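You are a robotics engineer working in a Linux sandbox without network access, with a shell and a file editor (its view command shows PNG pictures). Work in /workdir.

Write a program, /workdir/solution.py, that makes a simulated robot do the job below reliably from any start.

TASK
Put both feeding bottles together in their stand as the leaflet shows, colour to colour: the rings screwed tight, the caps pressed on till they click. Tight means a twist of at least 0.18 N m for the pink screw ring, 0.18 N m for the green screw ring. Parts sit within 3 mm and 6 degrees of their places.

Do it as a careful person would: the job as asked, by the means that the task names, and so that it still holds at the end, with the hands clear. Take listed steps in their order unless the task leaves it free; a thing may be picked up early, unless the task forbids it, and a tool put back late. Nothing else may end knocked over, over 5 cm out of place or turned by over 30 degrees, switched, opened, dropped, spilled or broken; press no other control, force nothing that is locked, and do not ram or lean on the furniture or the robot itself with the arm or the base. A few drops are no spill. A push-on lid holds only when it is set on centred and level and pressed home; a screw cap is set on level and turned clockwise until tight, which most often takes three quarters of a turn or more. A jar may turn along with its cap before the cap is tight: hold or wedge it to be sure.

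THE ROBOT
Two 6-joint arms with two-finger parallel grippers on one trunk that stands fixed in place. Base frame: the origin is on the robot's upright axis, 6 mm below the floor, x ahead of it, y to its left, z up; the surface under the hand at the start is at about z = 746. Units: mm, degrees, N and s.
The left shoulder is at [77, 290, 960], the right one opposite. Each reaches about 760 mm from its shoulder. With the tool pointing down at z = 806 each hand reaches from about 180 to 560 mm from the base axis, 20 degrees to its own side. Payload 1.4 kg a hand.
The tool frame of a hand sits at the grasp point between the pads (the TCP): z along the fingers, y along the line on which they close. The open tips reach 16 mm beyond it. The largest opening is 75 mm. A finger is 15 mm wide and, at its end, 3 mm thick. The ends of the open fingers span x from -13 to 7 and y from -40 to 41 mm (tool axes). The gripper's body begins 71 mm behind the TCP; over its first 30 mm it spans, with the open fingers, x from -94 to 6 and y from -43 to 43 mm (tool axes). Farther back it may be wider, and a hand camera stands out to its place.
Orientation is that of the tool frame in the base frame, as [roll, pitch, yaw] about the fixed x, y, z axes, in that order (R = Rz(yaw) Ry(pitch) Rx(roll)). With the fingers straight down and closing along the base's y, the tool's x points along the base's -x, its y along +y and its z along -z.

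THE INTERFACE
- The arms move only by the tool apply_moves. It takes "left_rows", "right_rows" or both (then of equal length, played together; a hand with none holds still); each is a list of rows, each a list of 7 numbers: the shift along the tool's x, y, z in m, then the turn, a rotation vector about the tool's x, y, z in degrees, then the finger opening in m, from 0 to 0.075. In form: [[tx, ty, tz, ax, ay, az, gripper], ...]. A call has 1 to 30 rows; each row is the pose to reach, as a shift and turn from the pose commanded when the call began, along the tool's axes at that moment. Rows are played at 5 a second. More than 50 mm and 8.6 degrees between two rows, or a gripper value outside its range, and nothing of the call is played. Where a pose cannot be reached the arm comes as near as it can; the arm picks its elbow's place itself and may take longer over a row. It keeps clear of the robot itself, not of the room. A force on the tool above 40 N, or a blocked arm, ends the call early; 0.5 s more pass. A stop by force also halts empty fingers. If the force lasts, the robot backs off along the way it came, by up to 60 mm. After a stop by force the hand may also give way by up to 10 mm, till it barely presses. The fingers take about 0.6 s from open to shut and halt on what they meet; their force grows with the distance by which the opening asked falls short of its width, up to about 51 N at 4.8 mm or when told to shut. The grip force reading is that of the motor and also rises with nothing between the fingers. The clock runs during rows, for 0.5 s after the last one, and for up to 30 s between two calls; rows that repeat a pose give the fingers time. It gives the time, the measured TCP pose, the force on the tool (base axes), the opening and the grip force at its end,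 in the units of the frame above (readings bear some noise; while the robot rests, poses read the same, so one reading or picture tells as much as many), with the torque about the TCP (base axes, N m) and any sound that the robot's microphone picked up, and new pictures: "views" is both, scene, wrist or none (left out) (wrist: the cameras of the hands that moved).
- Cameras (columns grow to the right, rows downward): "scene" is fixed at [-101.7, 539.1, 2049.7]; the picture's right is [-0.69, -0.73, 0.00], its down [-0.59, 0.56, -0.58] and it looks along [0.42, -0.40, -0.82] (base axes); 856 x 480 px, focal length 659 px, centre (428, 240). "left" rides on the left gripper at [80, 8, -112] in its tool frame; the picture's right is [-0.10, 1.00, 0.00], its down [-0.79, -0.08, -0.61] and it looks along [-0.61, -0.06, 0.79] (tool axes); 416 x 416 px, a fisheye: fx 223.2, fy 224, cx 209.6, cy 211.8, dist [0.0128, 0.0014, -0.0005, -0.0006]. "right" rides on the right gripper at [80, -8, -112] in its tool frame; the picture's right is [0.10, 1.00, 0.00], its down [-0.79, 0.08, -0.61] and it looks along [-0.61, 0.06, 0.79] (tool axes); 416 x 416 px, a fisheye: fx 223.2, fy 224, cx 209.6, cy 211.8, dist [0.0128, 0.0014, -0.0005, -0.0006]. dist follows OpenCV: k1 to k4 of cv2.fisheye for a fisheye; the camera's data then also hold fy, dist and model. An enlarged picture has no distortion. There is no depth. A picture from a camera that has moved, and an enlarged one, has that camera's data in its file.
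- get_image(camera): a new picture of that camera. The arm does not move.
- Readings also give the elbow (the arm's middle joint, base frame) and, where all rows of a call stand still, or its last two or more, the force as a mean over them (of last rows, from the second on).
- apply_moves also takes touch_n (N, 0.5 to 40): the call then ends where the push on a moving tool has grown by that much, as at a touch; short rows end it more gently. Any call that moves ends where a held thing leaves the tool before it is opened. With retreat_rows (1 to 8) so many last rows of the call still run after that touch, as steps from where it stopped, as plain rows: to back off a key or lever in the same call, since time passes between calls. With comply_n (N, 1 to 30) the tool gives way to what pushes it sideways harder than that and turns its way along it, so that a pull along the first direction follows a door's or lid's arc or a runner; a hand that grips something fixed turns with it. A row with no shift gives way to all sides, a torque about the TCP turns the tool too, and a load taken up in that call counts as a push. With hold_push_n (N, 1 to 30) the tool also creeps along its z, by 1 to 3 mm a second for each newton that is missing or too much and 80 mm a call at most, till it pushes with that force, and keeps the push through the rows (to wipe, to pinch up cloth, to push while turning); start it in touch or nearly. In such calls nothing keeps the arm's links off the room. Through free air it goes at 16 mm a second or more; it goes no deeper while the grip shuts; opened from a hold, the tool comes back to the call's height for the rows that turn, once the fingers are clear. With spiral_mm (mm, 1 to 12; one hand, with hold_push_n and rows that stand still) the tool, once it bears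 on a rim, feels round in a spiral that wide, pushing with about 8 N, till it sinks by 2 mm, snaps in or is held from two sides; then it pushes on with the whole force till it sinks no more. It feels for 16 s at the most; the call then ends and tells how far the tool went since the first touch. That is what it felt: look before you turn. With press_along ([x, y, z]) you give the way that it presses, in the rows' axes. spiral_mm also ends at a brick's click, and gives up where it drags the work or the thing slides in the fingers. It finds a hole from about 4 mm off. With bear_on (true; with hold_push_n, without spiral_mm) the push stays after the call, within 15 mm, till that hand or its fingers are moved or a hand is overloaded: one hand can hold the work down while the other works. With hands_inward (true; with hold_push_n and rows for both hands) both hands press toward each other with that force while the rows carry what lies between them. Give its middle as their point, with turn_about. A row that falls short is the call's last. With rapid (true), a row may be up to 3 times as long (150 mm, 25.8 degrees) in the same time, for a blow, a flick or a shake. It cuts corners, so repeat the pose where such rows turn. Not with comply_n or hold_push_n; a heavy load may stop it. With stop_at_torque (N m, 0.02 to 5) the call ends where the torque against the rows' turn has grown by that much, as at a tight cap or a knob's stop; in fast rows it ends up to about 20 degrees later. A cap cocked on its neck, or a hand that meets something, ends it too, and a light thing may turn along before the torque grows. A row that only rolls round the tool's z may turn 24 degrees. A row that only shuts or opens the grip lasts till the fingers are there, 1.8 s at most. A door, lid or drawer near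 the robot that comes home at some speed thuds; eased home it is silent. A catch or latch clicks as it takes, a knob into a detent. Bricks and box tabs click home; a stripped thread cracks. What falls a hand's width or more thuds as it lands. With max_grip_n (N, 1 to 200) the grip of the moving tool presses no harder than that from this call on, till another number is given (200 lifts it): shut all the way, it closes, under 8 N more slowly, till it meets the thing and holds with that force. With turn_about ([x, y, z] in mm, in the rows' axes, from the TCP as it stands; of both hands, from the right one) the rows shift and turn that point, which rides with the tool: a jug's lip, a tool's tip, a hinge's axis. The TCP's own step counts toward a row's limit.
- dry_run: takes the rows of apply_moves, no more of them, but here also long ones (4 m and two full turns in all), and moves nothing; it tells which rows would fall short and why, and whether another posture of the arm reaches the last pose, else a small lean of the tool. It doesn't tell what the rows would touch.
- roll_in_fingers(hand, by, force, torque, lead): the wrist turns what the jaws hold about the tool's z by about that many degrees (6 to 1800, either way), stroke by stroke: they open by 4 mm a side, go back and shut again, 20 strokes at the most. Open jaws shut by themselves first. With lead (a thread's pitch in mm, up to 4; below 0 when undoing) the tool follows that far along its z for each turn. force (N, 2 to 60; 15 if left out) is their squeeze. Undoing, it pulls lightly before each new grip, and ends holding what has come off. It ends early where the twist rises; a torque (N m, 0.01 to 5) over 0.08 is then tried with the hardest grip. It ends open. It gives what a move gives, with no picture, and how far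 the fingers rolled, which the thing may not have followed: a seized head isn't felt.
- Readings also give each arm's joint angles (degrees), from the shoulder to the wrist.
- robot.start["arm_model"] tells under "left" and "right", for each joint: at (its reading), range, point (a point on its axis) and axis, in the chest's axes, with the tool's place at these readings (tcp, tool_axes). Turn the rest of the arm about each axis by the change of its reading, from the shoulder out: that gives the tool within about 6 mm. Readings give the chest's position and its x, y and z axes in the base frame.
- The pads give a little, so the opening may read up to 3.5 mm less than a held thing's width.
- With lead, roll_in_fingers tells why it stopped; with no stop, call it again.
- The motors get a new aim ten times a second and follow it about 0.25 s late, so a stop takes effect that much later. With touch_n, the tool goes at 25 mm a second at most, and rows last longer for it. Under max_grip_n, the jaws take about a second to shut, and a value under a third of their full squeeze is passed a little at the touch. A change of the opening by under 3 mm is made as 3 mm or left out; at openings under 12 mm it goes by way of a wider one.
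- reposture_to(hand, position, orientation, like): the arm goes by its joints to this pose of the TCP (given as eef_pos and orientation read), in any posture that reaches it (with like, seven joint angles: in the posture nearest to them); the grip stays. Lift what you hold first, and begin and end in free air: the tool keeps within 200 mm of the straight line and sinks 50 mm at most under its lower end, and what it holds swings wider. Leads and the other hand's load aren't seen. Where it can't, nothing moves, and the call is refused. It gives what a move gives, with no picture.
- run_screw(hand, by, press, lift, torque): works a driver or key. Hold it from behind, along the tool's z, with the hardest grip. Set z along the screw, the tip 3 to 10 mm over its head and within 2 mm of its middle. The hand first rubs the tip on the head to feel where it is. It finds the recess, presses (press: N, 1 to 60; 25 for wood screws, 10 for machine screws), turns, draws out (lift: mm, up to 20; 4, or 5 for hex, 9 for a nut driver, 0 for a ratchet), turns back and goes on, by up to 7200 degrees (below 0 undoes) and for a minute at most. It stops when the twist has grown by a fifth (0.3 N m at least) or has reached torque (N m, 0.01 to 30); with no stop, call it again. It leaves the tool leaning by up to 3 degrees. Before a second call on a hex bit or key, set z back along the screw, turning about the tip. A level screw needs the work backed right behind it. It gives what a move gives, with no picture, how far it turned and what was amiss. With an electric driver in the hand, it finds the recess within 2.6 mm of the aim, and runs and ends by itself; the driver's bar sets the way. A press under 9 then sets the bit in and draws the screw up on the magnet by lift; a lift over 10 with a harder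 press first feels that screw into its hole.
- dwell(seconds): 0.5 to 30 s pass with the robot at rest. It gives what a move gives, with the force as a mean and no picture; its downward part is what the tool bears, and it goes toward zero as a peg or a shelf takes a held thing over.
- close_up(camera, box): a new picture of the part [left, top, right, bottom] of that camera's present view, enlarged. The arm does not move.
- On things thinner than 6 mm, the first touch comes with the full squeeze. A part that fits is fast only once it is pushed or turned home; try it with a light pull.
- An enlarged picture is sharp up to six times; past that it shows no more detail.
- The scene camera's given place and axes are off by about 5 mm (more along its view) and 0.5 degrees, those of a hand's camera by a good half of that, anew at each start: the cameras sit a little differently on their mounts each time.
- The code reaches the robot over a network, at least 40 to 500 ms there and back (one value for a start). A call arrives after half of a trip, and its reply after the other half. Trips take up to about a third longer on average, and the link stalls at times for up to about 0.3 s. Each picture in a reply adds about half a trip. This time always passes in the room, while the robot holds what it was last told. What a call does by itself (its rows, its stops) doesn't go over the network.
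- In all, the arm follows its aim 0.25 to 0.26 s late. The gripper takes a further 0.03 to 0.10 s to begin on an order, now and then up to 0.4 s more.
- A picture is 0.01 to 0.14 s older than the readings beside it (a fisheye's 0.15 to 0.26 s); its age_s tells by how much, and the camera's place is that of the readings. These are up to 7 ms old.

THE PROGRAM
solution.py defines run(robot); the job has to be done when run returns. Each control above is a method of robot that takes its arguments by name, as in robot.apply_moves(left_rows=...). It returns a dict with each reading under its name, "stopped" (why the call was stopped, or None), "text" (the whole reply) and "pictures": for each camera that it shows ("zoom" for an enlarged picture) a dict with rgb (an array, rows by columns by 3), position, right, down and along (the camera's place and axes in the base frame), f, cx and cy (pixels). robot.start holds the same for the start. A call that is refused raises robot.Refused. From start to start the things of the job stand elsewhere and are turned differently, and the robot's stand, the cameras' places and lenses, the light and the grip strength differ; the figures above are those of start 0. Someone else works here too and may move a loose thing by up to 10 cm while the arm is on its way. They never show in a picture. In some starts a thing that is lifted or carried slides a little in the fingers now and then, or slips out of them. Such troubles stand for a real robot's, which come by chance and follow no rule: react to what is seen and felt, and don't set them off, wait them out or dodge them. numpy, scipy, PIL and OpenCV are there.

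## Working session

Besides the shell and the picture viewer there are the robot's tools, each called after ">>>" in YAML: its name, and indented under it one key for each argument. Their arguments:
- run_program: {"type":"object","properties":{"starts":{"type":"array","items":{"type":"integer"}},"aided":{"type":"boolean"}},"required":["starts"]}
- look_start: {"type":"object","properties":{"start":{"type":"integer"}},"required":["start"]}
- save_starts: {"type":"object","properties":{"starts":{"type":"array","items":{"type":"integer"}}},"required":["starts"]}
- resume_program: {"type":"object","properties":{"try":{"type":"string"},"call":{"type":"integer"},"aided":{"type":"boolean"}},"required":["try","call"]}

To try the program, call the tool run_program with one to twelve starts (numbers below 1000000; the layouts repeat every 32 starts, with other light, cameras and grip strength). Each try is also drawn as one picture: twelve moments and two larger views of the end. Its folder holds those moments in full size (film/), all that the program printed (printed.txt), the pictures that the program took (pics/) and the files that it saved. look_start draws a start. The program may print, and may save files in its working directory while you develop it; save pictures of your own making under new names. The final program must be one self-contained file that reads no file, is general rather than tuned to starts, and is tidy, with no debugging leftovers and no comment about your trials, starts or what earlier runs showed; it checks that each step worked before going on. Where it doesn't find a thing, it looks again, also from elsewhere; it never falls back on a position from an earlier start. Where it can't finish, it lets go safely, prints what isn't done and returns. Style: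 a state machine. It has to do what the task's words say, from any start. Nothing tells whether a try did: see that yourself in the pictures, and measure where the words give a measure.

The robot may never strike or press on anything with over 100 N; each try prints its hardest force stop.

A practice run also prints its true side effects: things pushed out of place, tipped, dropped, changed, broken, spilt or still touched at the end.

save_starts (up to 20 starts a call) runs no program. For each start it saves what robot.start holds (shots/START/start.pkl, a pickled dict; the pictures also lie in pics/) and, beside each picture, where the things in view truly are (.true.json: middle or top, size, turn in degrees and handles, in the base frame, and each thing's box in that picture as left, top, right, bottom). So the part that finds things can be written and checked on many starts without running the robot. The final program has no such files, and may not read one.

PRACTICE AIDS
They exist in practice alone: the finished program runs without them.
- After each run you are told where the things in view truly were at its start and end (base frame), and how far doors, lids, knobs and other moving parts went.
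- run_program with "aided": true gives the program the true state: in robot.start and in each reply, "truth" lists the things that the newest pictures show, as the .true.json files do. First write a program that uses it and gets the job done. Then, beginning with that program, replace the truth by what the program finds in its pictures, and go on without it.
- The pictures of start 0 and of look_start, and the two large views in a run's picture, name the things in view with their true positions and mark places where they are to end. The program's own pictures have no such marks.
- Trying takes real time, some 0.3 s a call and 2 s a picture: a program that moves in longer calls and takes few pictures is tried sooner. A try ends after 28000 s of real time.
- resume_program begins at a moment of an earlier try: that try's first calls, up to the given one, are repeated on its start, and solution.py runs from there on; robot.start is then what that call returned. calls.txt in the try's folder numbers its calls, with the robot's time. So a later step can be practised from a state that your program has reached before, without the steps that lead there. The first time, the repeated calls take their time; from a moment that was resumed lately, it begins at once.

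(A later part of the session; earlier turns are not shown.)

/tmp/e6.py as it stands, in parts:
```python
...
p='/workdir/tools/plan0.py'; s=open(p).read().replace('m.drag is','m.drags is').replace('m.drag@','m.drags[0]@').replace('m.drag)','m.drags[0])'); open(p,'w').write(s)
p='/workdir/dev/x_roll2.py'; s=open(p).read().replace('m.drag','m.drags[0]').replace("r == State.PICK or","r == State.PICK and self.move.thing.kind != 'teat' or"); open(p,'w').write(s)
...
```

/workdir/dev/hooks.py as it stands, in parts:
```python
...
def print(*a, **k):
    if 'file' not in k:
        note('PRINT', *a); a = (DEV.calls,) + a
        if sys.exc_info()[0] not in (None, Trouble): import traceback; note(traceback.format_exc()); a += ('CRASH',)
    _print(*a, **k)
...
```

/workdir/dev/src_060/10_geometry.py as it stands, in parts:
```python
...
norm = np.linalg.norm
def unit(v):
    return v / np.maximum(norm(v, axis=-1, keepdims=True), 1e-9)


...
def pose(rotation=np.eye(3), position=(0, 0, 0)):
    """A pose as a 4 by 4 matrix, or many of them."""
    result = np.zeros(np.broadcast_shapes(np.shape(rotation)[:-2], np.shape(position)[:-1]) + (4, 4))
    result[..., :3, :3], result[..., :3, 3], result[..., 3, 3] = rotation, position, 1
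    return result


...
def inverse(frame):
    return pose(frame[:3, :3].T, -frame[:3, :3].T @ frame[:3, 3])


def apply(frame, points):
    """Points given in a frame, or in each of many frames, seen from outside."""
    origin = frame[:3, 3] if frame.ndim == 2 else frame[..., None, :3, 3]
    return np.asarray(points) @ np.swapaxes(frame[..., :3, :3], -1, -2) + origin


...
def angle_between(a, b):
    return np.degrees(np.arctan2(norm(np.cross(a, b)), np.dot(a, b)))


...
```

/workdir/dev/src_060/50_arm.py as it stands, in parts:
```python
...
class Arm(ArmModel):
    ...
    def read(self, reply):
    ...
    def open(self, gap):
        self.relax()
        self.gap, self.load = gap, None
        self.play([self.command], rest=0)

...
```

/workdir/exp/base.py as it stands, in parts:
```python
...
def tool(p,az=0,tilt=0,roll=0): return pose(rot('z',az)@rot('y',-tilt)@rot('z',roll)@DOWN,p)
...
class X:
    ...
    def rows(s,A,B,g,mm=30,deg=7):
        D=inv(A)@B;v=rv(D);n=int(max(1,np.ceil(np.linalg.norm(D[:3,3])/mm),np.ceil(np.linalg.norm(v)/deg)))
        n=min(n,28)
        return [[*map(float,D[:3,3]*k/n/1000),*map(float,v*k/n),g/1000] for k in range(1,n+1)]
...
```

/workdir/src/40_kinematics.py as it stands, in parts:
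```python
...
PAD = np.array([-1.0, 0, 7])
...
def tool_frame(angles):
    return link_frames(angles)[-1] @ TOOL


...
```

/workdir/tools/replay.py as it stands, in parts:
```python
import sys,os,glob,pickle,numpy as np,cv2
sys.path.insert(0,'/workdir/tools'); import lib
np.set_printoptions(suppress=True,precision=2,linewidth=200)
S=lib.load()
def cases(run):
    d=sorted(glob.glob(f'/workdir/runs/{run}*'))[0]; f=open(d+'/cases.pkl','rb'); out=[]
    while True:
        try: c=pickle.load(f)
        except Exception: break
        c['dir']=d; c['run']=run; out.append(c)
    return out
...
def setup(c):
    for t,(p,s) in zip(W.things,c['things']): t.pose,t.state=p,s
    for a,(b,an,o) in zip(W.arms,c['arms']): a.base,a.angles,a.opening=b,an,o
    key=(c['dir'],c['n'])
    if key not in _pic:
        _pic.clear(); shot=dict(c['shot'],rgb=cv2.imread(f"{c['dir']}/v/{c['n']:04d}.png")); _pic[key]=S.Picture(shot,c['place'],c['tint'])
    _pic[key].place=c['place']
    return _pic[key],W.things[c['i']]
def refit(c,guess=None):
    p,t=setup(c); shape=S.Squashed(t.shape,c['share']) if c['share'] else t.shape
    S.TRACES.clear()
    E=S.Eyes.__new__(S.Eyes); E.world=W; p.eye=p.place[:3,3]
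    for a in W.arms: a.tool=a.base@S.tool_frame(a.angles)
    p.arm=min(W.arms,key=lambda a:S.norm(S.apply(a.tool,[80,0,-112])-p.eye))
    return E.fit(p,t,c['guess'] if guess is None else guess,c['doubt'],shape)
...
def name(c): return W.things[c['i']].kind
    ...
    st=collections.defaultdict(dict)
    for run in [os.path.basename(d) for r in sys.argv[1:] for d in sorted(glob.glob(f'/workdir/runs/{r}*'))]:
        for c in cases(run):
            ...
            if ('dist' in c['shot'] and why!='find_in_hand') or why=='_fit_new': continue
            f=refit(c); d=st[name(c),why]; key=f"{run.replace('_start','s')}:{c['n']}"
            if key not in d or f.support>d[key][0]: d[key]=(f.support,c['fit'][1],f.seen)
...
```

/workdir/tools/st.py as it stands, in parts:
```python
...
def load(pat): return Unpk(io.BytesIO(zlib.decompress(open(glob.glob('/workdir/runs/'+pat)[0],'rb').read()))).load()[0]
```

View /workdir/view/a.png

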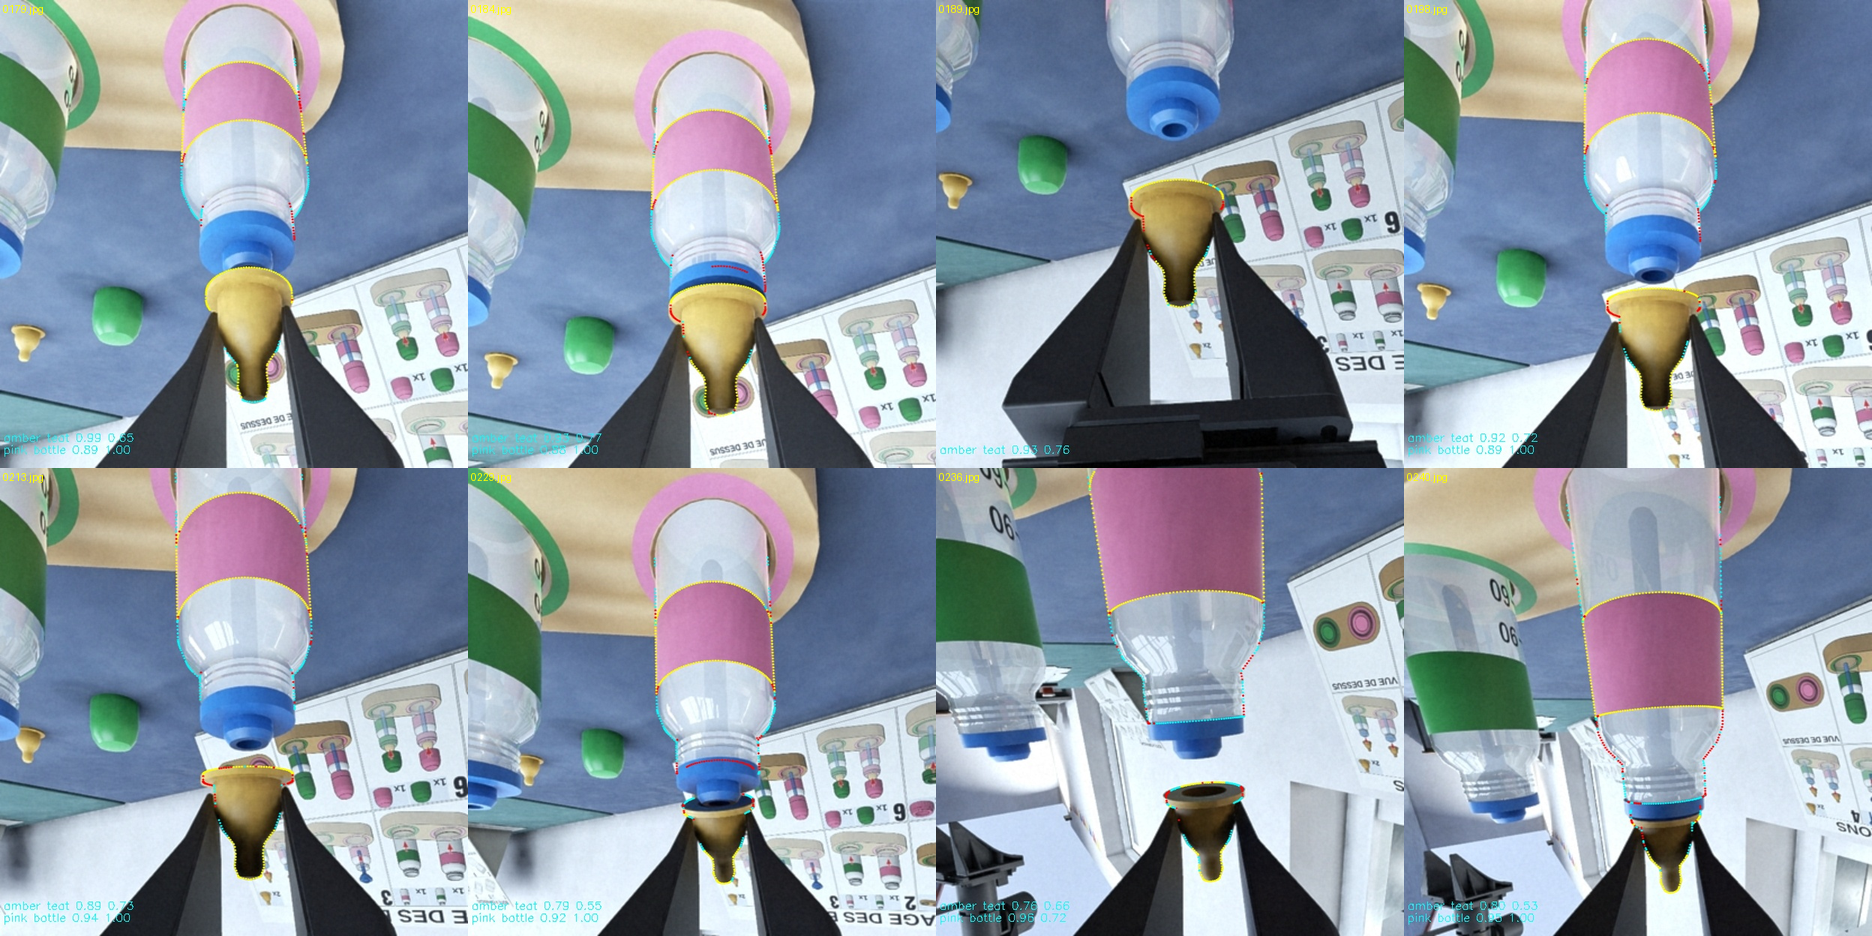

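```bash
cd /workdir && sed -n '/    def settle/,/    def take/p' src/50_arm.py; sed -n '/^SHAPES/,/^}/p' src/20_shapes.py; cat tools/teatstat2.py | head -40
```

```text
    def settle(self, target, tolerance=1.0, point=np.zeros(3), tries=10):
        """Jogs the joints that help most till the tool, judged at a point in its frame, is at the target."""
        goal, joints, misses = self.angles_for(target), np.arange(6), []
        for _ in range(tries):
            slopes = self.ERROR_WEIGHTS[:, None] * (lever(self.tool[:3, :3] @ point) @ jacobian(self.angles))
            error, effects = slopes @ (goal - self.angles), (slopes ** 2).sum(axis=0)
            misses.append(norm(error))
            if misses[-1] < tolerance or (len(misses) > 4 and np.ptp(misses[-4:]) < 0.1 * misses[-1]):
                return
            jogs, before, (droop, friction) = [], self.readings, self.lag(self.readings)
            for chosen in list(itertools.product((0, 1), repeat=6))[1:]:
                used = slopes * chosen
                jog = np.linalg.solve(used.T @ used + np.diag(0.02 * effects), used.T @ error)
                jogs.append((norm(used @ jog - error) ** 2
                             + effects * chosen @ (0.02 * jog ** 2 + (0.05 * friction) ** 2), jog))
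            jog = min(jogs, key=lambda option: option[0])[1]
            ways, rising = np.sign(jog), np.int32(jog > 0)
            calm = before + droop + jog + 0.3 * ways * friction
            peak = before + droop + jog + ways * (friction + self.stiction[rising, joints])
            self.play([calm, peak, peak, calm], rest=0)
            learnt = self.stiction[rising, joints] + 0.7 * ways * (jog - self.readings + before)
            self.stiction[rising, joints] = np.clip(learnt, -0.7 * friction, friction)
            tolerance *= 1.06

    def relax(self):
        """Stops pushing on whatever the tool touches."""
        for _ in range(3):
            droop, friction = self.lag(self.readings)
            if np.any(abs(self.command - self.readings - droop) > 0.7 * friction):
                self.play(np.linspace(self.command, self.readings + droop, 3)[1:], rest=0)

    def shut(self, force):
        self.gap = 0.0
        self.play([self.command], max_grip_n=force)
        self.width = self.opening

    def holds(self):
        """Whether the fingers are still about as far apart as when they shut on something."""
        return self.gap == 0 and self.opening > max(0.5 * self.width, 3)

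    def take(self, thing):
SHAPES = {
    "stand": StandShape(),
    "leaflet": LeafletShape(),
    "block": box((-60, 60), (-28, 28), (0, 36)),
    "bottle": Lathe((0, 0, GLASS), (23.5, 0, GLASS), (26, 2.5, GLASS), (26.15, 60, PAINT), (26.15, 92, GLASS),
                    (26, 98, GLASS), (23.7, 104, GLASS), (17.5, 111, GLASS), (18, 114, GLASS), (18, 126, GLASS),
                    (15.8, 126, HOLLOW), (15.8, 110, HOLLOW), (0, 110), rests=(0, 90, 180)),
    "tube": Lathe((0, 0), (3.8, 0), (5, 2), (5, 80), (14.6, 92), (15, 98), (18, 98), (18, 104), (9.5, 104),
                  (9.2, 108.7), (7.5, 112), (5.3, 112, HOLLOW), (5.3, 106, HOLLOW), (0, 106), rests=(82.3,)),
    "tube's head": Lathe((0, 98), (18, 98), (18, 104), (9.5, 104), (9.2, 108.7), (7.5, 112),
                         (5.3, 112, HOLLOW), (5.3, 106, HOLLOW), (0, 106), rests=()),
    "teat": Lathe((0, 0), (18, 0), (18, 2.6), (13.7, 2.6), (13.2, 13.5), (12.6, 15.5), (10.5, 20.9), (5.9, 26.7),
                  (5.5, 30.6), (6, 34.9), (4.5, 38.8), (0, 40), rests=(0, 110.4)),
    "ring": Lathe((19, 20.5, HOLLOW), (19, 0), (24.4, 0), (24.4, 16.2), (22, 16.2), (22, 21.8), (20.8, 23.5),
                  (14, 23.5, HOLLOW), (14, 20.5, HOLLOW), (19, 20.5), rests=(0, 90, 180)),
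    "cap": Lathe((0, 0), (25, 0), (25, 28.4), (22.6, 40.3), (17.2, 48.9), (0, 50), rests=(0, 90, 101.4, 180)),
}
import sys,re,glob,numpy as np
num=lambda s:[float(x) for x in re.findall(r'-?\d+\.?\d*',s)]
R={'ok':[],'bad':[],'again':[]}
for d in sorted(sum((glob.glob(f'/workdir/runs/{r}_*/log.txt') for r in sys.argv[1:]),[])):
    L=open(d).read().split('\n');cur=None
    for i,l in enumerate(L):
        if ' PICK ' in l: cur=l
        if l.endswith(' LOWER') and cur and ' teat to' in cur:
            k=i+1
            while 'settle' in L[k]:k+=1
            e=num(L[k-1].split('->')[1]) if k>i+1 else None
            if e is None: continue
            if 'RELEASE' in L[k]:
                while 'CHOOSE' not in L[k] and 'RECOVER' not in L[k]:k+=1
                o='ok' if 'CHOOSE' in L[k] else 'bad'
                if o=='bad': print(d.split('/')[-2],l.split()[0],e[:3],[x[:110] for x in L[i:k] if 'find_at' in x])
            else:o='again'
            R[o].append(e[2]+4)
for k,v in R.items(): print(k,len(v),np.histogram(v,np.arange(1,11.1,.5))[0])
print(np.arange(1,11.1,.5))
```

```bash
cd /workdir && cat > tools/teatstat3.py <<'E'
import sys,re,glob,pickle,numpy as np
num=lambda s:[float(x) for x in re.findall(r'-?\d+\.?\d*',s)]
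for d in sorted(sum((glob.glob(f'/workdir/runs/{r}_*/log.txt') for r in sys.argv[1:]),[])):
    L=open(d).read().split('\n');cur=None; op={}
    f=open(d.replace('log.txt','moves.pkl'),'rb')
    try:
        while 1: m=pickle.load(f); op[m['n']]=m['opening']
    except Exception: pass
    at=lambda n: op[max(k for k in op if k<=n)]
    for i,l in enumerate(L):
        if ' PICK ' in l: cur=l
        if 'in hand' in l: last=l
        if l.endswith(' LOWER') and cur and ' teat to' in cur:
            k=i+1
            while k<len(L) and not re.match(r'\d+ (RELEASE|ALIGN|RECOVER)',L[k]):k+=1
            if k==len(L): continue
            o=L[k].split()[1]; n1=int(L[k].split()[0]); h=[x for x in L[i:k] if 'in hand' in x]; s=[x for x in L[i:k] if 'settle' in x]
            if o=='RELEASE':
                while k<len(L)-1 and 'CHOOSE' not in L[k] and 'RECOVER' not in L[k]:k+=1
                o='ok' if 'CHOOSE' in L[k] else 'BAD'
            n0=int(l.split()[0])
            print(d.split('/')[-2][:14],n0,'a',cur.split('alpha ')[1].split()[0],o,at(n0),at(n1),'sq',int(num(last)[3])%4,'calls',n1-n0,num(s[-1].split('->')[1])[:3] if s else '',*([int(num(h[0])[3])%4,num(h[0])[4:7],num(h[0])[8]] if h else []))
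E
python3 tools/teatstat3.py 057 058 062 063; cat > tools/padoff.py <<'E'
import sys; sys.path.insert(0,'/workdir/tools')
from replay import *
import collections
st=collections.defaultdict(dict)
for run in [os.path.basename(d) for r in sys.argv[1:] for d in sorted(glob.glob(f'/workdir/runs/{r}*')) if os.path.exists(d+'/cases.pkl')]:
    for c in cases(run):
        P,s=c['things'][c['i']]
        if s!='held': continue
        o=min((S.apply(S.inverse(P)@b@S.tool_frame(an),S.PAD) for b,an,_ in c['arms']),key=lambda o:S.norm(o[:2]))
        st[name(c)][f"{run.replace('_start','s')}:{c['n']}"]=S.norm(o[:2])
for k,v in st.items():
    top={}
    for n,x in sorted(v.items(),key=lambda e:-e[1]): top.setdefault(n.split(':')[0],f'{n} {x:.1f}')
    print(k,len(v),np.percentile(list(v.values()),[50,90,99]),list(top.values())[:5])
E
python3 tools/padoff.py 04[7-9] 05 06
```

```text
057_start1021 184 a 20 BAD 21.4 25.5 sq 2 calls 3 [0.4, -0.2, -0.8] 3 [0.3, -0.9, -0.0] -3.4
057_start1021 233 a 20 ALIGN 20.7 20.7 sq 1 calls 4 [2.3, -1.1, 4.3]
057_start1021 248 a 20 ALIGN 20.7 20.7 sq 1 calls 4 [3.2, -2.3, 4.7]
057_start1021 259 a 20 ok 25.8 25.8 sq 1 calls 2 [0.3, -0.3, 0.2] 3 [0.0, 0.3, -0.5] 2.7
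057_start1021 303 a 20 ok 20.9 25.8 sq 1 calls 5 [0.5, -0.3, -0.2] 3 [-0.3, 0.3, -0.7] 3.7
057_start1021 329 a 30 ok 25.8 25.8 sq 3 calls 2 [0.0, -0.2, 0.5] 3 [0.4, 0.3, -0.3] 1.9
057_start1021 378 a 25 ok 21.9 25.8 sq 2 calls 4 [0.5, 0.1, 1.2] 3 [2.8, 0.1, 1.9] 2.3
057_start1021 422 a 20 ok 21.6 25.5 sq 2 calls 2 [0.4, -0.3, 1.8] 3 [0.2, 0.2, 0.1] 0.3
057_start1021 446 a 30 ok 26.0 26.0 sq 3 calls 5 [0.7, -0.6, -0.2] 3 [0.3, 0.1, -0.2] 1.3
057_start1021 493 a 20 ok 21.4 25.8 sq 2 calls 3 [0.8, -0.2, 0.7] 3 [-0.2, -0.4, -0.5] 1.5
057_start1021 555 a 25 RECOVER 21.4 25.8 sq 1 calls 7 [0.4, 0.3, -1.0] 3 [0.1, 0.2, -0.9] 11.1
057_start1021 572 a 25 ALIGN 25.8 25.8 sq 3 calls 4 [3.3, 1.9, 4.9]
057_start1021 584 a 25 RECOVER 25.8 26.0 sq 3 calls 7 [3.1, 2.9, 2.5] 3 [-3.1, -0.4, 4.4] 16.7
057_start1021 602 a 25 ok 26.0 26.0 sq 3 calls 6 [0.9, 0.4, 1.4] 3 [-0.0, 0.2, 0.1] -0.7
057_start1021 667 a 25 ALIGN 22.3 22.1 sq 2 calls 7 [2.8, 1.9, 2.7] 2 [-0.7, -0.7, -0.5] 1.0
057_start1021 684 a 25 ok 22.1 25.5 sq 2 calls 2 [0.8, 0.5, 1.4] 3 [0.3, 0.3, -0.8] 1.2
057_start1021 732 a 25 ok 21.6 26.0 sq 2 calls 4 [0.9, 0.6, 0.5] 3 [0.2, 0.1, -1.1] 5.2
057_start1021 766 a 30 ok 26.2 26.2 sq 3 calls 3 [1.1, -0.7, -0.4] 3 [0.0, 0.3, -0.2] 1.5
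057_start1021 815 a 25 ALIGN 21.4 21.4 sq 2 calls 4 [3.4, 2.2, 5.3]
057_start1021 824 a 25 ok 21.4 25.8 sq 2 calls 2 [0.1, -0.0, 1.4] 3 [1.2, -0.3, -0.7] -1.4
057_start1021 871 a 25 ALIGN 21.4 21.4 sq 1 calls 4 [3.3, 2.2, 4.3]
057_start1021 880 a 25 RECOVER 21.4 25.8 sq 2 calls 2 [0.2, -0.9, 1.4] 3 [3.5, -0.6, -3.8] -14.8
057_start1021 920 a 30 ok 22.1 26.5 sq 2 calls 6 [0.2, -0.0, 0.8] 3 [0.6, -0.3, -0.6] 2.6
057_start1021 946 a 25 ok 23.7 26.0 sq 2 calls 6 [0.8, -0.6, -1.0] 3 [0.2, 0.1, -0.1] 3.2
057_start1030 156 a 20 ok 21.8 25.9 sq 2 calls 3 [1.3, -0.7, 0.6] 3 [0.7, 0.0, -1.0] 5.6
057_start1030 207 a 25 ALIGN 21.5 21.5 sq 1 calls 4 [3.8, -2.0, 5.5]
057_start1030 215 a 25 ok 25.9 25.9 sq 1 calls 2 [1.3, -0.5, 0.8] 3 [0.6, 0.2, 0.0] -0.3
057_start1030 263 a 20 ALIGN 21.5 21.5 sq 2 calls 4 [0.9, -0.8, 4.0]
057_start1030 272 a 20 ok 21.5 25.9 sq 2 calls 4 [1.1, -0.5, 0.7] 3 [0.1, 0.0, -0.3] -0.9
057_start1030 297 a 25 ALIGN 25.9 25.9 sq 3 calls 4 [3.1, -2.3, 5.6]
057_start1030 313 a 25 ok 25.9 25.9 sq 3 calls 7 [0.8, -0.8, -0.3] 3 [0.4, 0.2, 0.2] 1.4
057_start1030 363 a 20 ok 21.5 25.9 sq 2 calls 4 [0.2, 0.0, -1.4] 3 [0.1, -0.2, 0.0] 0.3
057_start1030 412 a 25 ALIGN 21.1 21.1 sq 1 calls 4 [3.6, -1.7, 5.1]
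057_start1030 427 a 25 ok 21.1 25.9 sq 1 calls 4 [-0.1, 0.1, 0.0] 3 [0.1, 0.0, -0.2] -0.2
057_start1030 456 a 25 ALIGN 25.5 25.5 sq 3 calls 4 [3.7, -2.8, 6.0]
057_start1030 470 a 25 ok 25.5 25.5 sq 3 calls 4 [0.6, -1.1, -0.6] 3 [0.1, -0.1, -0.2] 1.0
057_start1030 518 a 25 ALIGN 21.5 21.5 sq 1 calls 4 [3.2, -1.5, 4.6]
057_start1030 533 a 25 ok 21.5 26.3 sq 1 calls 5 [0.6, -0.3, -0.1] 3 [0.0, -0.2, -0.3] 2.4
057_start1030 585 a 20 ok 21.5 25.5 sq 2 calls 3 [1.4, -0.8, 0.9] 3 [-0.1, 0.4, -0.5] 2.8
057_start1030 616 a 25 ALIGN 25.9 25.9 sq 3 calls 4 [2.3, -1.6, 5.4]
057_start1030 632 a 25 ok 25.9 25.9 sq 3 calls 7 [1.6, -1.3, -0.1] 3 [0.3, 0.2, 0.1] 1.4
057_start1030 686 a 20 ALIGN 21.1 21.1 sq 1 calls 4 [2.1, -1.2, 4.2]
057_start1030 702 a 20 ok 21.1 25.9 sq 1 calls 6 [1.3, -0.7, -0.4] 3 [-0.3, -0.2, -0.6] 4.1
057_start1030 751 a 20 ok 21.5 25.9 sq 2 calls 3 [0.6, -0.1, -1.6] 3 [0.4, 0.1, -0.8] 5.4
057_start1030 781 a 25 ok 22.9 25.9 sq 3 calls 5 [-0.5, 0.4, -2.5] 3 [-0.1, -0.1, -0.7] 4.5
057_start1030 828 a 20 ok 20.4 25.5 sq 1 calls 7 [-1.1, 0.1, -1.8] 3 [-0.2, -0.3, -0.4] 3.1
057_start1030 881 a 20 ok 21.1 25.9 sq 1 calls 4 [1.3, -0.7, 1.3] 3 [-0.2, 0.1, -0.7] 2.7
057_start1030 909 a 25 ALIGN 25.9 25.9 sq 3 calls 4 [3.7, -2.6, 4.5]
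057_start1030 925 a 25 ok 25.9 25.9 sq 3 calls 7 [0.0, -0.0, -0.4] 3 [-0.5, -0.0, -0.1] 7.2
057_start1042 165 a 30 ok 21.4 26.2 sq 2 calls 4 [-0.2, 0.2, 0.2] 3 [0.9, 0.3, -1.4] 4.2
057_start1042 211 a 25 ok 21.0 25.8 sq 2 calls 7 [2.0, -0.8, 2.3] 3 [0.1, -0.6, -0.2] 1.3
057_start1042 271 a 25 ALIGN 21.0 21.0 sq 1 calls 4 [1.5, -0.8, 4.6]
057_start1042 284 a 25 ALIGN 21.0 21.1 sq 2 calls 4 [0.4, -0.5, 3.8]
057_start1042 292 a 25 ok 21.1 25.6 sq 2 calls 2 [-0.5, 0.1, 1.4] 3 [0.7, 0.4, -1.6] 4.6
057_start1042 316 a 30 ALIGN 25.8 25.9 sq 3 calls 4 [2.9, -1.1, 4.7]
057_start1042 328 a 30 ok 25.9 25.9 sq 3 calls 7 [2.3, -0.8, 1.7] 3 [-0.0, -0.0, -0.1] 1.9
057_start1042 372 a 25 ALIGN 21.1 21.1 sq 2 calls 4 [2.7, -1.6, 4.4]
057_start1042 380 a 25 ok 21.1 25.6 sq 2 calls 3 [0.2, -0.1, 1.4] 3 [0.9, -0.7, 0.3] -3.8
057_start1042 424 a 25 ok 21.6 25.9 sq 2 calls 4 [0.3, -0.1, -0.6] 3 [0.2, -0.1, -0.1] 0.6
057_start1042 453 a 30 ok 25.8 25.8 sq 3 calls 4 [0.8, -0.4, 0.8] 3 [0.5, -0.1, -0.0] 0.7
057_start1042 497 a 25 RECOVER 21.7 26.0 sq 2 calls 3 [-0.7, 0.3, -0.4] 3 [1.0, 0.6, -2.0] 9.8
057_start1042 510 a 25 ALIGN 26.0 26.0 sq 3 calls 4 [2.0, -1.5, 4.4]
057_start1042 548 a 25 ALIGN 25.8 25.9 sq 3 calls 4 [5.8, -3.0, 5.5]
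057_start1042 561 a 25 ALIGN 25.8 25.9 sq 3 calls 4 [3.1, -2.0, 5.2]
057_start1042 569 a 25 ALIGN 25.8 25.9 sq 3 calls 4 [3.7, -2.3, 5.4]
057_start1042 578 a 25 ok 25.8 25.8 sq 3 calls 6 [0.3, -0.1, -0.1] 3 [-0.1, -0.1, 0.0] 0.1
057_start1042 628 a 25 ok 20.4 25.8 sq 1 calls 4 [0.3, 0.2, -0.0] 3 [0.3, -0.0, -0.4] 2.0
057_start1042 658 a 30 ALIGN 25.8 25.8 sq 3 calls 4 [3.4, -0.9, 5.8]
057_start1042 672 a 30 ok 25.9 25.9 sq 3 calls 6 [0.9, -0.3, 1.1] 3 [0.1, -0.3, -0.1] 0.6
057_start1042 722 a 25 ok 22.5 26.0 sq 2 calls 6 [-0.4, 0.2, -0.7] 3 [0.1, 0.5, -0.6] 3.5
057_start1042 767 a 25 ALIGN 21.0 21.0 sq 1 calls 4 [3.1, -1.4, 4.5]
057_start1042 782 a 25 ok 21.0 26.2 sq 1 calls 7 [0.9, -0.6, -0.6] 3 [0.3, 0.2, -0.2] 1.1
057_start1042 817 a 30 ALIGN 26.0 26.0 sq 3 calls 4 [3.2, -1.1, 5.2]
057_start1042 828 a 30 ok 26.0 26.0 sq 3 calls 3 [0.1, -0.1, 0.0] 3 [0.2, 0.0, -0.0] 0.9
057_start1042 883 a 25 ok 22.5 26.2 sq 2 calls 3 [0.1, -0.3, -0.1] 3 [-0.2, -0.0, -1.2] 4.4
057_start1042 908 a 30 ALIGN 26.5 26.5 sq 3 calls 4 [5.0, -1.8, 5.2]
057_start1042 922 a 30 ok 26.5 26.5 sq 3 calls 7 [2.5, -0.9, 0.2] 3 [0.0, -0.1, -0.3] 1.5
057_start1049 247 a 20 ok 22.0 26.4 sq 1 calls 6 [1.0, 0.5, -1.3] 3 [-0.6, 0.3, -1.7] 5.1
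057_start1049 292 a 20 ok 21.2 26.1 sq 1 calls 3 [0.7, 0.4, 0.3] 3 [-0.2, -0.3, -0.2] 2.0
057_start1049 337 a 20 ok 20.9 26.4 sq 1 calls 3 [0.7, 0.3, -0.1] 3 [0.2, -0.2, 0.1] 1.6
057_start1049 362 a 30 ok 26.4 26.4 sq 3 calls 4 [1.1, 0.7, 1.2] 3 [0.3, 0.4, -0.3] 1.9
057_start1049 407 a 20 ok 20.3 25.8 sq 1 calls 3 [1.1, 0.4, 0.7] 3 [0.6, -0.2, -1.4] 6.4
057_start1049 449 a 20 ALIGN 20.3 20.3 sq 1 calls 4 [3.3, 1.4, 5.1]
057_start1049 461 a 20 ok 20.3 25.8 sq 1 calls 5 [0.2, -0.1, 0.9] 3 [0.1, -0.1, -0.0] 0.1
057_start1049 488 a 30 ok 25.8 25.8 sq 3 calls 4 [0.8, 0.3, -0.7] 3 [0.4, -0.2, -0.1] 1.8
057_start1049 540 a 20 ALIGN 21.2 21.2 sq 2 calls 4 [3.1, 1.5, 5.0]
057_start1049 553 a 20 RECOVER 25.8 25.8 sq 2 calls 3 [0.3, 0.3, -0.3] 3 [0.8, -0.1, -1.4] 8.1
057_start1049 565 a 20 RECOVER 25.8 25.8 sq 3 calls 7 [3.5, 1.7, 2.7] 3 [-1.9, -0.6, 2.0] 21.6
057_start1049 584 a 20 ok 25.8 25.8 sq 3 calls 3 [-0.7, 0.0, -0.6] 3 [-0.3, 0.0, 0.1] 0.3
057_start1049 630 a 20 RECOVER 21.8 25.8 sq 2 calls 2 [0.7, 0.2, 2.1] 3 [3.0, 0.4, -3.4] -12.3
057_start1049 645 a 20 ok 25.8 25.8 sq 3 calls 3 [-0.1, -0.2, 0.2] 3 [-0.0, 0.2, -0.1] -0.6
057_start1049 670 a 30 ok 26.4 26.4 sq 3 calls 7 [1.3, 2.0, 0.7] 3 [-0.1, -0.3, -0.5] 2.8
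057_start1049 716 a 20 ALIGN 20.6 20.6 sq 1 calls 4 [1.1, 1.0, 3.8]
057_start1049 727 a 20 ALIGN 20.6 20.6 sq 1 calls 4 [2.7, 1.2, 4.6]
057_start1049 738 a 20 ok 20.6 25.8 sq 1 calls 2 [0.2, 0.3, 1.8] 3 [0.2, -0.0, -0.1] 2.3
057_start1049 779 a 20 ok 20.6 25.8 sq 1 calls 4 [1.3, 0.4, 0.1] 3 [-0.3, -0.1, -0.3] 3.3
057_start1049 811 a 30 ALIGN 25.8 25.8 sq 3 calls 4 [3.0, 1.9, 4.3]
057_start1049 827 a 30 ok 25.8 25.8 sq 3 calls 7 [2.0, 0.8, 0.6] 3 [0.6, 0.2, 0.2] 0.5
057_start1049 886 a 20 ok 21.2 25.8 sq 1 calls 7 [1.6, 0.9, 2.6] 3 [0.2, 0.1, 0.2] 2.4
057_start1049 938 a 20 ALIGN 20.3 26.4 sq 1 calls 5 [-0.5, 0.1, 1.6] 3 [0.5, -0.0, -1.4] 4.0
057_start1049 948 a 20 ok 26.4 26.4 sq 3 calls 4 [1.0, 0.3, 1.3] 3 [0.1, -0.3, -0.3] 2.2
057_start1049 976 a 30 ok 26.4 26.4 sq 3 calls 3 [1.6, 0.5, 0.6] 3 [0.5, -0.5, 0.1] 1.5
057_start400 154 a 20 ok 20.8 25.9 sq 1 calls 7 [0.0, -0.0, -0.6] 3 [0.3, 0.2, -0.4] 2.3
057_start400 209 a 20 ALIGN 20.8 20.8 sq 1 calls 4 [3.9, -1.8, 4.2]
057_start400 219 a 20 ALIGN 20.8 20.8 sq 1 calls 4 [2.4, -1.5, 4.1]
057_start400 227 a 20 ok 26.2 26.2 sq 1 calls 5 [1.0, -0.2, 0.5] 3 [0.2, 0.4, -0.7] 2.6
057_start400 281 a 20 ALIGN 20.5 20.5 sq 1 calls 4 [3.3, -2.2, 4.9]
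057_start400 289 a 20 ok 20.5 26.5 sq 1 calls 4 [0.8, -0.4, -0.4] 3 [0.3, 0.2, 0.3] 1.3
057_start400 313 a 25 ok 26.7 26.7 sq 3 calls 6 [0.6, -0.5, -0.2] 3 [-0.3, -0.1, -0.3] 3.4
057_start400 365 a 20 ok 20.8 26.2 sq 1 calls 5 [1.1, -0.7, -0.4] 3 [-0.6, -0.3, -0.5] 1.4
057_start400 410 a 20 ok 21.1 26.5 sq 1 calls 7 [0.9, -0.3, -0.5] 3 [-0.2, -0.1, -0.4] 3.6
057_start400 443 a 25 ok 26.5 26.5 sq 3 calls 6 [0.5, -0.6, -0.0] 3 [0.3, 0.4, -0.0] 1.7
057_start400 493 a 20 RECOVER 21.3 25.9 sq 1 calls 7 [0.7, -0.5, 0.1] 3 [-1.2, -0.3, -3.0] 16.8
057_start400 511 a 20 ok 25.9 25.9 sq 3 calls 5 [0.3, -0.8, 0.1] 3 [0.1, 0.2, -0.1] 0.4
057_start400 557 a 20 ok 21.3 25.7 sq 2 calls 2 [1.2, -0.6, 1.9] 3 [0.1, -0.5, -0.0] -1.9
057_start400 620 a 20 ok 21.6 26.2 sq 1 calls 5 [0.3, -0.3, 0.1] 3 [-0.3, -0.3, -0.1] 0.8
057_start400 663 a 20 ok 21.3 26.2 sq 1 calls 7 [0.9, -0.8, -0.7] 3 [-0.8, -0.6, -0.5] 2.8
057_start400 692 a 25 RECOVER 26.2 26.2 sq 3 calls 7 [2.5, -2.5, 2.4] 3 [-1.0, -0.8, -0.2] 19.4
057_start400 710 a 25 ok 26.2 26.2 sq 3 calls 3 [0.4, -0.4, 0.0] 3 [0.3, 0.1, 0.3] 1.3
057_start400 758 a 20 ALIGN 20.8 20.8 sq 1 calls 4 [3.3, -2.0, 4.8]
057_start400 770 a 20 ok 26.2 26.2 sq 1 calls 2 [0.9, -0.9, 1.0] 3 [0.0, 0.2, 0.4] 1.4
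057_start400 815 a 20 ok 20.5 25.9 sq 1 calls 7 [0.2, -0.4, -0.2] 3 [0.3, 0.6, 0.8] -0.4
057_start400 846 a 25 ok 25.9 25.9 sq 3 calls 7 [1.7, -1.7, -0.0] 3 [0.3, -0.2, -0.2] 1.8
057_start401 151 a 30 ok 20.2 26.3 sq 1 calls 7 [1.5, 1.0, 1.1] 3 [0.4, 0.0, -0.3] 3.6
057_start401 202 a 25 ok 21.3 25.8 sq 1 calls 3 [0.5, -0.2, 1.4] 3 [0.2, 0.1, -1.3] 6.5
057_start401 247 a 25 ok 21.8 26.0 sq 2 calls 4 [1.1, -0.8, -1.0] 3 [0.4, 0.2, -0.9] 5.0
057_start401 275 a 35 ok 25.8 25.8 sq 3 calls 3 [1.5, -0.6, -0.6] 3 [0.2, 0.2, -0.5] 1.2
057_start401 319 a 30 ALIGN 21.3 21.3 sq 1 calls 4 [3.1, -2.2, 5.4]
057_start401 334 a 30 ok 21.3 25.8 sq 1 calls 4 [0.7, -0.7, 0.0] 3 [-0.5, 0.2, -0.5] 6.0
057_start401 381 a 25 ALIGN 19.9 25.5 sq 1 calls 2 [0.0, -0.1, 2.6] 3 [0.2, 0.2, -0.5] 3.7
057_start401 389 a 25 ok 25.8 25.8 sq 3 calls 3 [0.3, -0.8, 1.3] 3 [0.0, 0.2, -0.5] 0.9
057_start401 414 a 35 ALIGN 25.8 25.8 sq 3 calls 4 [5.0, -2.6, 3.9]
057_start401 446 a 35 RECOVER 21.3 21.3 sq 2 calls 7 [1.0, -0.4, 0.8] 1 [12.6, -0.0, -10.5] -16.2
057_start401 483 a 30 ok 21.6 26.3 sq 1 calls 4 [0.7, -0.5, -0.6] 3 [-1.0, 0.3, -0.8] 7.4
057_start401 535 a 25 ok 21.6 26.3 sq 2 calls 5 [-0.7, 0.9, -0.8] 3 [0.2, 0.6, -0.7] 2.7
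057_start401 586 a 25 ok 21.6 25.8 sq 2 calls 3 [0.8, -0.5, 0.1] 3 [-0.0, 0.2, -0.9] 5.2
057_start401 610 a 35 ALIGN 25.8 25.8 sq 3 calls 4 [3.0, -1.8, 5.3]
057_start401 624 a 35 ok 25.8 25.8 sq 3 calls 3 [1.3, -0.7, -0.7] 3 [0.6, 0.2, 0.0] 1.1
057_start401 669 a 30 ALIGN 21.3 21.3 sq 1 calls 4 [1.8, -1.4, 4.9]
057_start401 680 a 30 ok 21.3 26.0 sq 1 calls 3 [0.6, -0.5, 1.0] 3 [-0.2, 0.5, -0.7] 5.0
057_start401 723 a 30 ok 21.3 25.8 sq 2 calls 3 [0.2, -0.3, 0.5] 3 [0.8, 0.7, -1.5] 5.5
057_start401 747 a 35 ALIGN 25.8 25.8 sq 3 calls 4 [1.6, -0.9, 5.4]
057_start401 760 a 35 ALIGN 25.8 25.8 sq 3 calls 4 [6.6, -3.9, 6.4]
057_start401 774 a 35 ALIGN 25.8 25.8 sq 3 calls 4 [1.5, -0.9, 5.1]
057_start401 785 a 35 ALIGN 25.8 25.8 sq 3 calls 4 [3.5, -2.4, 4.4]
057_start401 801 a 35 ALIGN 25.8 25.8 sq 3 calls 4 [4.3, -2.4, 5.1]
057_start401 812 a 35 ok 25.8 25.8 sq 3 calls 6 [1.8, 0.1, 0.3] 3 [-0.1, 0.2, 0.0] -0.2
057_start401 859 a 30 ALIGN 21.6 21.6 sq 1 calls 4 [3.0, -1.3, 4.5]
057_start401 873 a 30 ok 21.6 26.0 sq 1 calls 7 [1.4, -0.7, 0.7] 3 [-0.1, 0.4, -0.4] 0.5
057_start401 926 a 25 ALIGN 21.6 21.6 sq 1 calls 4 [3.1, -2.0, 4.8]
057_start401 938 a 25 ok 26.3 26.3 sq 1 calls 7 [1.2, -0.8, -0.5] 3 [0.1, 0.2, -0.0] 1.8
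057_start401 965 a 35 ALIGN 26.6 26.6 sq 3 calls 4 [3.6, -2.2, 5.8]
057_start401 981 a 35 ok 26.6 26.6 sq 3 calls 7 [1.5, -0.8, -0.3] 3 [0.3, -0.2, -0.2] 1.8
058_start403 249 a 50 ok 28.2 34.5 sq 1 calls 4 [0.3, -0.9, 0.2] 3 [-0.4, -0.2, -0.4] 3.0
058_start403 287 a 50 ALIGN 21.3 21.3 sq 1 calls 3 [4.3, 1.3, 4.9]
058_start403 295 a 50 ok 21.3 26.1 sq 1 calls 5 [-0.8, -0.1, -0.8] 3 [0.4, 0.0, -0.5] 1.0
058_start404 233 a 45 ALIGN 21.4 21.4 sq 1 calls 3 [2.6, -2.7, 5.3]
058_start404 243 a 45 ok 21.4 26.2 sq 2 calls 5 [0.1, 0.5, 0.1] 3 [-0.1, -0.2, -0.7] 1.8
058_start404 278 a 25 ALIGN 21.6 21.4 sq 1 calls 3 [2.9, 1.2, 5.0]
058_start404 286 a 25 RECOVER 21.4 25.9 sq 2 calls 2 [1.0, 0.2, 0.0] 3 [3.8, 0.5, -5.8] -17.9
058_start404 301 a 25 ok 26.0 26.0 sq 3 calls 2 [1.2, 0.4, 1.4] 3 [-0.1, -0.3, 0.2] 0.1
058_start405 206 a 45 ok 22.4 26.0 sq 2 calls 4 [0.6, 0.6, -0.3] 3 [0.2, 0.2, -0.7] 1.6
058_start405 268 a -65 BAD 25.9 25.9 sq 1 calls 2 [0.3, -0.0, 0.9] 3 [0.4, -0.1, -0.3] 0.6
058_start406 348 a -65 ALIGN 20.4 20.7 sq 1 calls 3 [0.4, -0.5, 4.7]
058_start406 356 a -65 ALIGN 20.4 20.4 sq 1 calls 3 [0.2, 0.6, 4.7]
058_start406 368 a -65 ALIGN 20.4 20.7 sq 0 calls 3 [2.3, -1.4, 9.1]
058_start406 376 a -65 ALIGN 20.4 20.7 sq 0 calls 3 [1.5, -0.4, 9.1]
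058_start406 383 a -65 ok 20.4 25.5 sq 0 calls 2 [0.3, -0.1, 1.9] 2 [0.5, 0.2, 0.0] 2.5
058_start407 250 a 85 ok 22.5 22.5 sq 2 calls 5 [0.0, 0.9, 2.6] 1 [0.7, -0.4, -0.7] 2.6
058_start407 285 a -65 ALIGN 21.8 25.6 sq 1 calls 2 [0.1, -0.3, 2.5] 3 [0.4, -0.2, -0.6] 0.1
058_start407 292 a -65 ok 25.8 25.8 sq 3 calls 2 [0.6, -0.2, 0.8] 3 [0.1, -0.3, -0.3] 0.2
058_start408 211 a 85 ok 20.8 25.8 sq 1 calls 5 [0.4, 0.3, -1.0] 3 [-0.3, -0.5, -0.2] 1.1
058_start408 265 a -65 ALIGN 21.5 25.8 sq 1 calls 2 [0.8, -0.2, 2.2] 3 [0.5, 0.2, -0.6] 0.9
058_start408 271 a -65 ALIGN 26.0 26.0 sq 3 calls 3 [1.3, 0.5, 5.8]
058_start408 279 a -65 ok 26.0 26.0 sq 3 calls 2 [-0.0, -0.0, -0.5] 3 [0.0, -0.2, -0.4] 0.2
062_start1077 199 a 20 RECOVER 20.5 25.8 sq 1 calls 6 [1.4, -0.7, 0.2] 3 [-0.4, -0.8, -2.0] 15.0
062_start1077 213 a 20 ALIGN 25.8 25.8 sq 3 calls 3 [4.2, -1.7, 5.9]
062_start1077 226 a 20 ALIGN 25.8 25.8 sq 3 calls 3 [5.1, -4.1, 5.8]
062_start1077 240 a 20 ALIGN 25.8 25.8 sq 3 calls 3 [3.4, -1.3, 5.5]
062_start1077 251 a 20 ALIGN 25.8 25.8 sq 3 calls 3 [4.3, -3.7, 5.3]
062_start1077 260 a 20 ALIGN 25.8 25.8 sq 3 calls 6 [3.1, -1.9, 3.0]
062_start1077 272 a 20 ok 25.8 25.8 sq 3 calls 3 [1.5, 0.0, -0.7] 3 [-0.8, 0.3, 0.3] 5.8
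062_start1077 296 a 20 ok 21.7 26.2 sq 1 calls 6 [1.3, 0.3, 0.7] 3 [-0.0, 0.0, -0.2] 3.0
062_start181 502 a 20 ok 21.4 26.1 sq 2 calls 3 [1.2, -0.3, 0.7] 3 [0.0, 0.1, 0.2] -0.4
062_start181 525 a 25 ok 21.1 26.2 sq 1 calls 4 [0.3, -1.0, -0.2] 3 [-0.2, 0.3, -0.4] 0.8
062_start213 166 a 25 ok 21.7 25.8 sq 2 calls 3 [1.1, -0.9, 0.5] 3 [0.2, 0.2, -0.4] 2.9
062_start213 191 a -10 ALIGN 21.4 21.2 sq 2 calls 3 [2.0, 0.8, 4.2]
062_start213 202 a -10 ok 21.4 25.8 sq 2 calls 3 [0.1, 0.3, -1.1] 3 [0.3, 0.2, -0.6] -2.7
062_start245 176 a 25 ALIGN 19.8 19.8 sq 1 calls 3 [1.9, -1.9, 4.7]
062_start245 184 a 25 ok 20.2 25.9 sq 1 calls 5 [0.5, -0.5, 1.7] 3 [0.8, 0.2, -0.4] 2.2
062_start245 209 a -10 BAD 22.0 25.9 sq 2 calls 3 [0.8, 0.3, 0.4] 3 [0.2, 0.2, -0.9] -1.0
062_start277 179 a 25 ok 21.8 25.7 sq 2 calls 5 [0.4, -0.2, -0.0] 3 [0.5, 0.2, -1.1] 4.3
062_start277 209 a -10 ok 21.1 25.7 sq 1 calls 6 [0.6, 1.1, 0.5] 3 [-0.0, -0.4, -0.9] -0.4
063_start1045 177 a 25 ok 21.4 25.7 sq 2 calls 4 [0.7, -0.6, -0.9] 3 [0.5, 0.2, -0.6] 5.4
063_start1045 203 a -10 ok 21.8 26.1 sq 2 calls 6 [0.6, 0.5, 0.2] 3 [0.4, 0.2, -0.6] -1.8
063_start181 238 a 25 ALIGN 21.1 21.1 sq 1 calls 3 [2.8, 3.3, 4.4]
063_start181 253 a 25 ok 26.4 26.2 sq 1 calls 7 [1.2, 0.8, 0.7] 3 [0.5, 0.2, 0.0] 1.4
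063_start181 313 a 35 ok 20.2 25.8 sq 1 calls 4 [-0.2, -0.3, -1.7] 3 [0.3, -0.0, -0.1] 2.6
063_start48 180 a 30 RECOVER 22.4 25.8 sq 2 calls 4 [-0.0, 0.2, -1.1] 3 [0.9, 0.6, -2.1] 8.3
063_start48 193 a 30 ALIGN 26.0 26.0 sq 3 calls 3 [2.8, -1.6, 5.1]
063_start48 208 a 30 ALIGN 26.0 26.0 sq 3 calls 3 [4.2, -3.0, 4.9]
063_start48 222 a 30 RECOVER 24.5 23.9 sq 3 calls 7 [0.8, -0.6, 2.1] 2 [-2.5, 0.3, 4.9] 24.2
063_start48 238 a 30 RECOVER 23.9 23.9 sq 2 calls 2 [0.1, 0.2, -1.2] 1 [10.1, 1.3, -13.7] 9.2
bottle 513 [0.5  1.   1.82] ['047s33:329 2.5', '058s406:77 2.5', '052s310:75 2.3', '047s89:48 1.9', '055s1021:484 1.8']
tube 227 [0.64 1.49 2.2 ] ['062s277:130 2.4', '052s310:50 2.3', '052s308:119 2.2', '058s404:160 2.1', '058s403:139 2.1']
teat 681 [0.62 1.37 4.1 ] ['057s401:453 18.2', '052s310:219 6.8', '057s1021:889 4.1', '063s48:240 4.1', '058s404:295 3.6']
ring 176 [0.44 0.85 1.67] ['055s1021:380 2.1', '052s304:336 1.7', '052s311:369 1.2', '047s5:229 1.1', '052s302:278 1.1']
cap 116 [0.58 1.4  1.72] ['052s305:471 1.8', '047s92:594 1.7', '052s300:495 1.7', '052s304:499 1.7', '062s245:491 1.6']
```

```bash
cd /workdir && sed -n '/^class Squashed/,/^class Convex/p' src/20_shapes.py; sed -n '/    def take/,/    def open/p' src/50_arm.py; cat > tools/squash.py <<'E'
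import sys; sys.path.insert(0,'/workdir/tools')
from replay import *
from sol import *
kind=sys.argv[1]; shares=np.arange(.70,1.07,.03) if kind=='teat' else np.arange(.88,1.03,.015); R=[]
for run in [os.path.basename(d) for r in sys.argv[3:] for d in sorted(glob.glob(f'/workdir/runs/{r}*')) if os.path.exists(d+'/cases.pkl')]:
    done=set(); first=True
    for c in cases(run):
        if name(c)!=kind: continue
        if c['things'][c['i']][1]=='loose' and 'dist' not in c['shot']: first=True
        if c['things'][c['i']][1]!='held' or c['n'] in done or len(done)>=36: continue
        done.add(c['n']); rows=[]
        for s in shares:
            f=refit(dict(c,share=s,doubt=c['doubt']*9)); p,t=setup(c); m=apply(c['guess'],5*Z)
            rows.append((f.support,(apply(f.pose,5*Z)-m)@unit(m-p.eye)))
        R.append((run,c['n'],first,p.arm.opening,apply(inverse(t.pose)@p.arm.tool,PAD)[2],angle_between(t.pose[:3,2],-p.arm.tool[:3,2]),np.array(rows))); first=False
pickle.dump((shares,R),open(sys.argv[2],'wb'))
E
export OMP_NUM_THREADS=1 OPENBLAS_NUM_THREADS=1; python3 tools/squash.py teat /tmp/sq1.pkl 057 058 & python3 tools/squash.py teat /tmp/sq2.pkl 062 063 052; wait
cat > tools/squash2.py <<'E'
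import pickle,numpy as np,sys
np.set_printoptions(suppress=True,precision=2,linewidth=200)
R=[]
for f in sys.argv[2:]: shares,r=pickle.load(open(f,'rb')); R+=r
print('shares     ',shares); b=eval(sys.argv[1])
for lo,hi in zip(b,b[1:]):
    r=[x for x in R if lo<=x[3]<hi and x[6][:,0].max()>.8]
    if not r: continue
    a=np.array([x[6] for x in r]); print(lo,hi,len(r),'\n  support  ',a[:,:,0].mean(0))
    f=np.array([x[6] for x in r if x[2]])
    if len(f): print('  depth',len(f),np.median(f[:,:,1],0).round(1),'sd',f[:,:,1].std(0).mean().round(1))
E
python3 tools/squash2.py "(19,20.6,21.2,21.7,22.4,24.5,25.9,27,40)" /tmp/sq1.pkl /tmp/sq2.pkl
```

```text
class Squashed:
    """A soft shape that the fingers have narrowed along its y axis."""

    def __init__(self, shape, share):
        self.shape, self.factors = shape, np.array([1, share, 1])
        self.middle, self.size = shape.middle, shape.size

    def outline(self, eye, colour, spacing):
        edges = self.shape.outline(eye / self.factors, colour, spacing)
        return Outline(edges.points * self.factors, edges.tangents * self.factors, edges.outward, edges.colours)


class Convex:
    def take(self, thing):
        """Makes a thing the load; the pads have centred it and brought its axis into their plane."""
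        hold = inverse(self.tool) @ thing.pose
        axis = unit(hold[:3, 2] * [1, 0, 1])
        origin = apply(about(PAD, swing(hold[:3, 2], axis)), hold[:3, 3])
        self.load, self.hold = thing, pose(np.c_[np.cross(Y, axis), Y, axis], origin * [1, 0, 1])
        thing.become(HELD)
        self.nudge(0)

    def open(self, gap):
shares      [0.7  0.73 0.76 0.79 0.82 0.85 0.88 0.91 0.94 0.97 1.   1.03 1.06]
19 20.6 41 
  support   [0.8  0.88 0.93 0.96 0.88 0.76 0.67 0.6  0.55 0.54 0.53 0.52 0.5 ]
  depth 16 [-4.2 -3.  -0.7  0.5  3.   6.   6.3  4.   2.6  0.  -0.4 -0.9 -0.9] sd 2.3
20.6 21.2 49 
  support   [0.67 0.78 0.88 0.95 0.96 0.85 0.7  0.6  0.54 0.5  0.49 0.48 0.47]
  depth 21 [-4.3 -3.9 -2.  -0.4  1.   3.   3.9  4.   2.9  1.4  0.6 -0.2 -0.3] sd 2.9
21.2 21.7 86 
  support   [0.65 0.75 0.85 0.91 0.95 0.93 0.8  0.68 0.62 0.55 0.54 0.52 0.5 ]
  depth 39 [-5.6 -5.  -3.1 -1.3  0.1  2.   4.9  6.1  5.4  3.4  1.4  0.3  0.1] sd 2.5
21.7 22.4 37 
  support   [0.62 0.68 0.81 0.89 0.96 0.97 0.89 0.74 0.65 0.59 0.54 0.51 0.49]
  depth 23 [-6.1 -5.1 -4.5 -2.6 -1.3  0.9  3.3  5.7  6.4  5.2  6.   1.3 -0.3] sd 2.8
22.4 24.5 18 
  support   [0.57 0.65 0.73 0.81 0.86 0.9  0.9  0.85 0.75 0.67 0.62 0.54 0.51]
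  depth 9 [-7.4 -6.9 -5.5 -4.4 -2.3  0.1  1.3  4.1  7.6  7.2  5.6  2.5  3.4] sd 3.1
24.5 25.9 82 
  support   [0.43 0.45 0.49 0.53 0.57 0.63 0.71 0.81 0.87 0.91 0.97 0.94 0.83]
  depth 22 [ -7.2 -10.2  -9.9 -13.6 -10.6  -9.   -6.5  -4.1  -2.9  -1.3   0.2   2.5   5.4] sd 3.0
25.9 27 83 
  support   [0.4  0.4  0.46 0.49 0.54 0.59 0.67 0.79 0.87 0.91 0.97 0.94 0.82]
  depth 22 [-1.9 -3.3 -4.2 -3.3 -4.2 -3.5 -3.  -4.2 -2.8 -0.7  0.7  1.9  4.6] sd 2.5
27 40 4 
  support   [0.6  0.71 0.8  0.87 0.88 0.88 0.86 0.83 0.77 0.78 0.73 0.7  0.68]
  depth 2 [-9.  -7.2 -5.1 -2.6 -0.8  1.7  5.2  7.4  5.3  6.1  6.9  8.   8.5] sd 2.3
```

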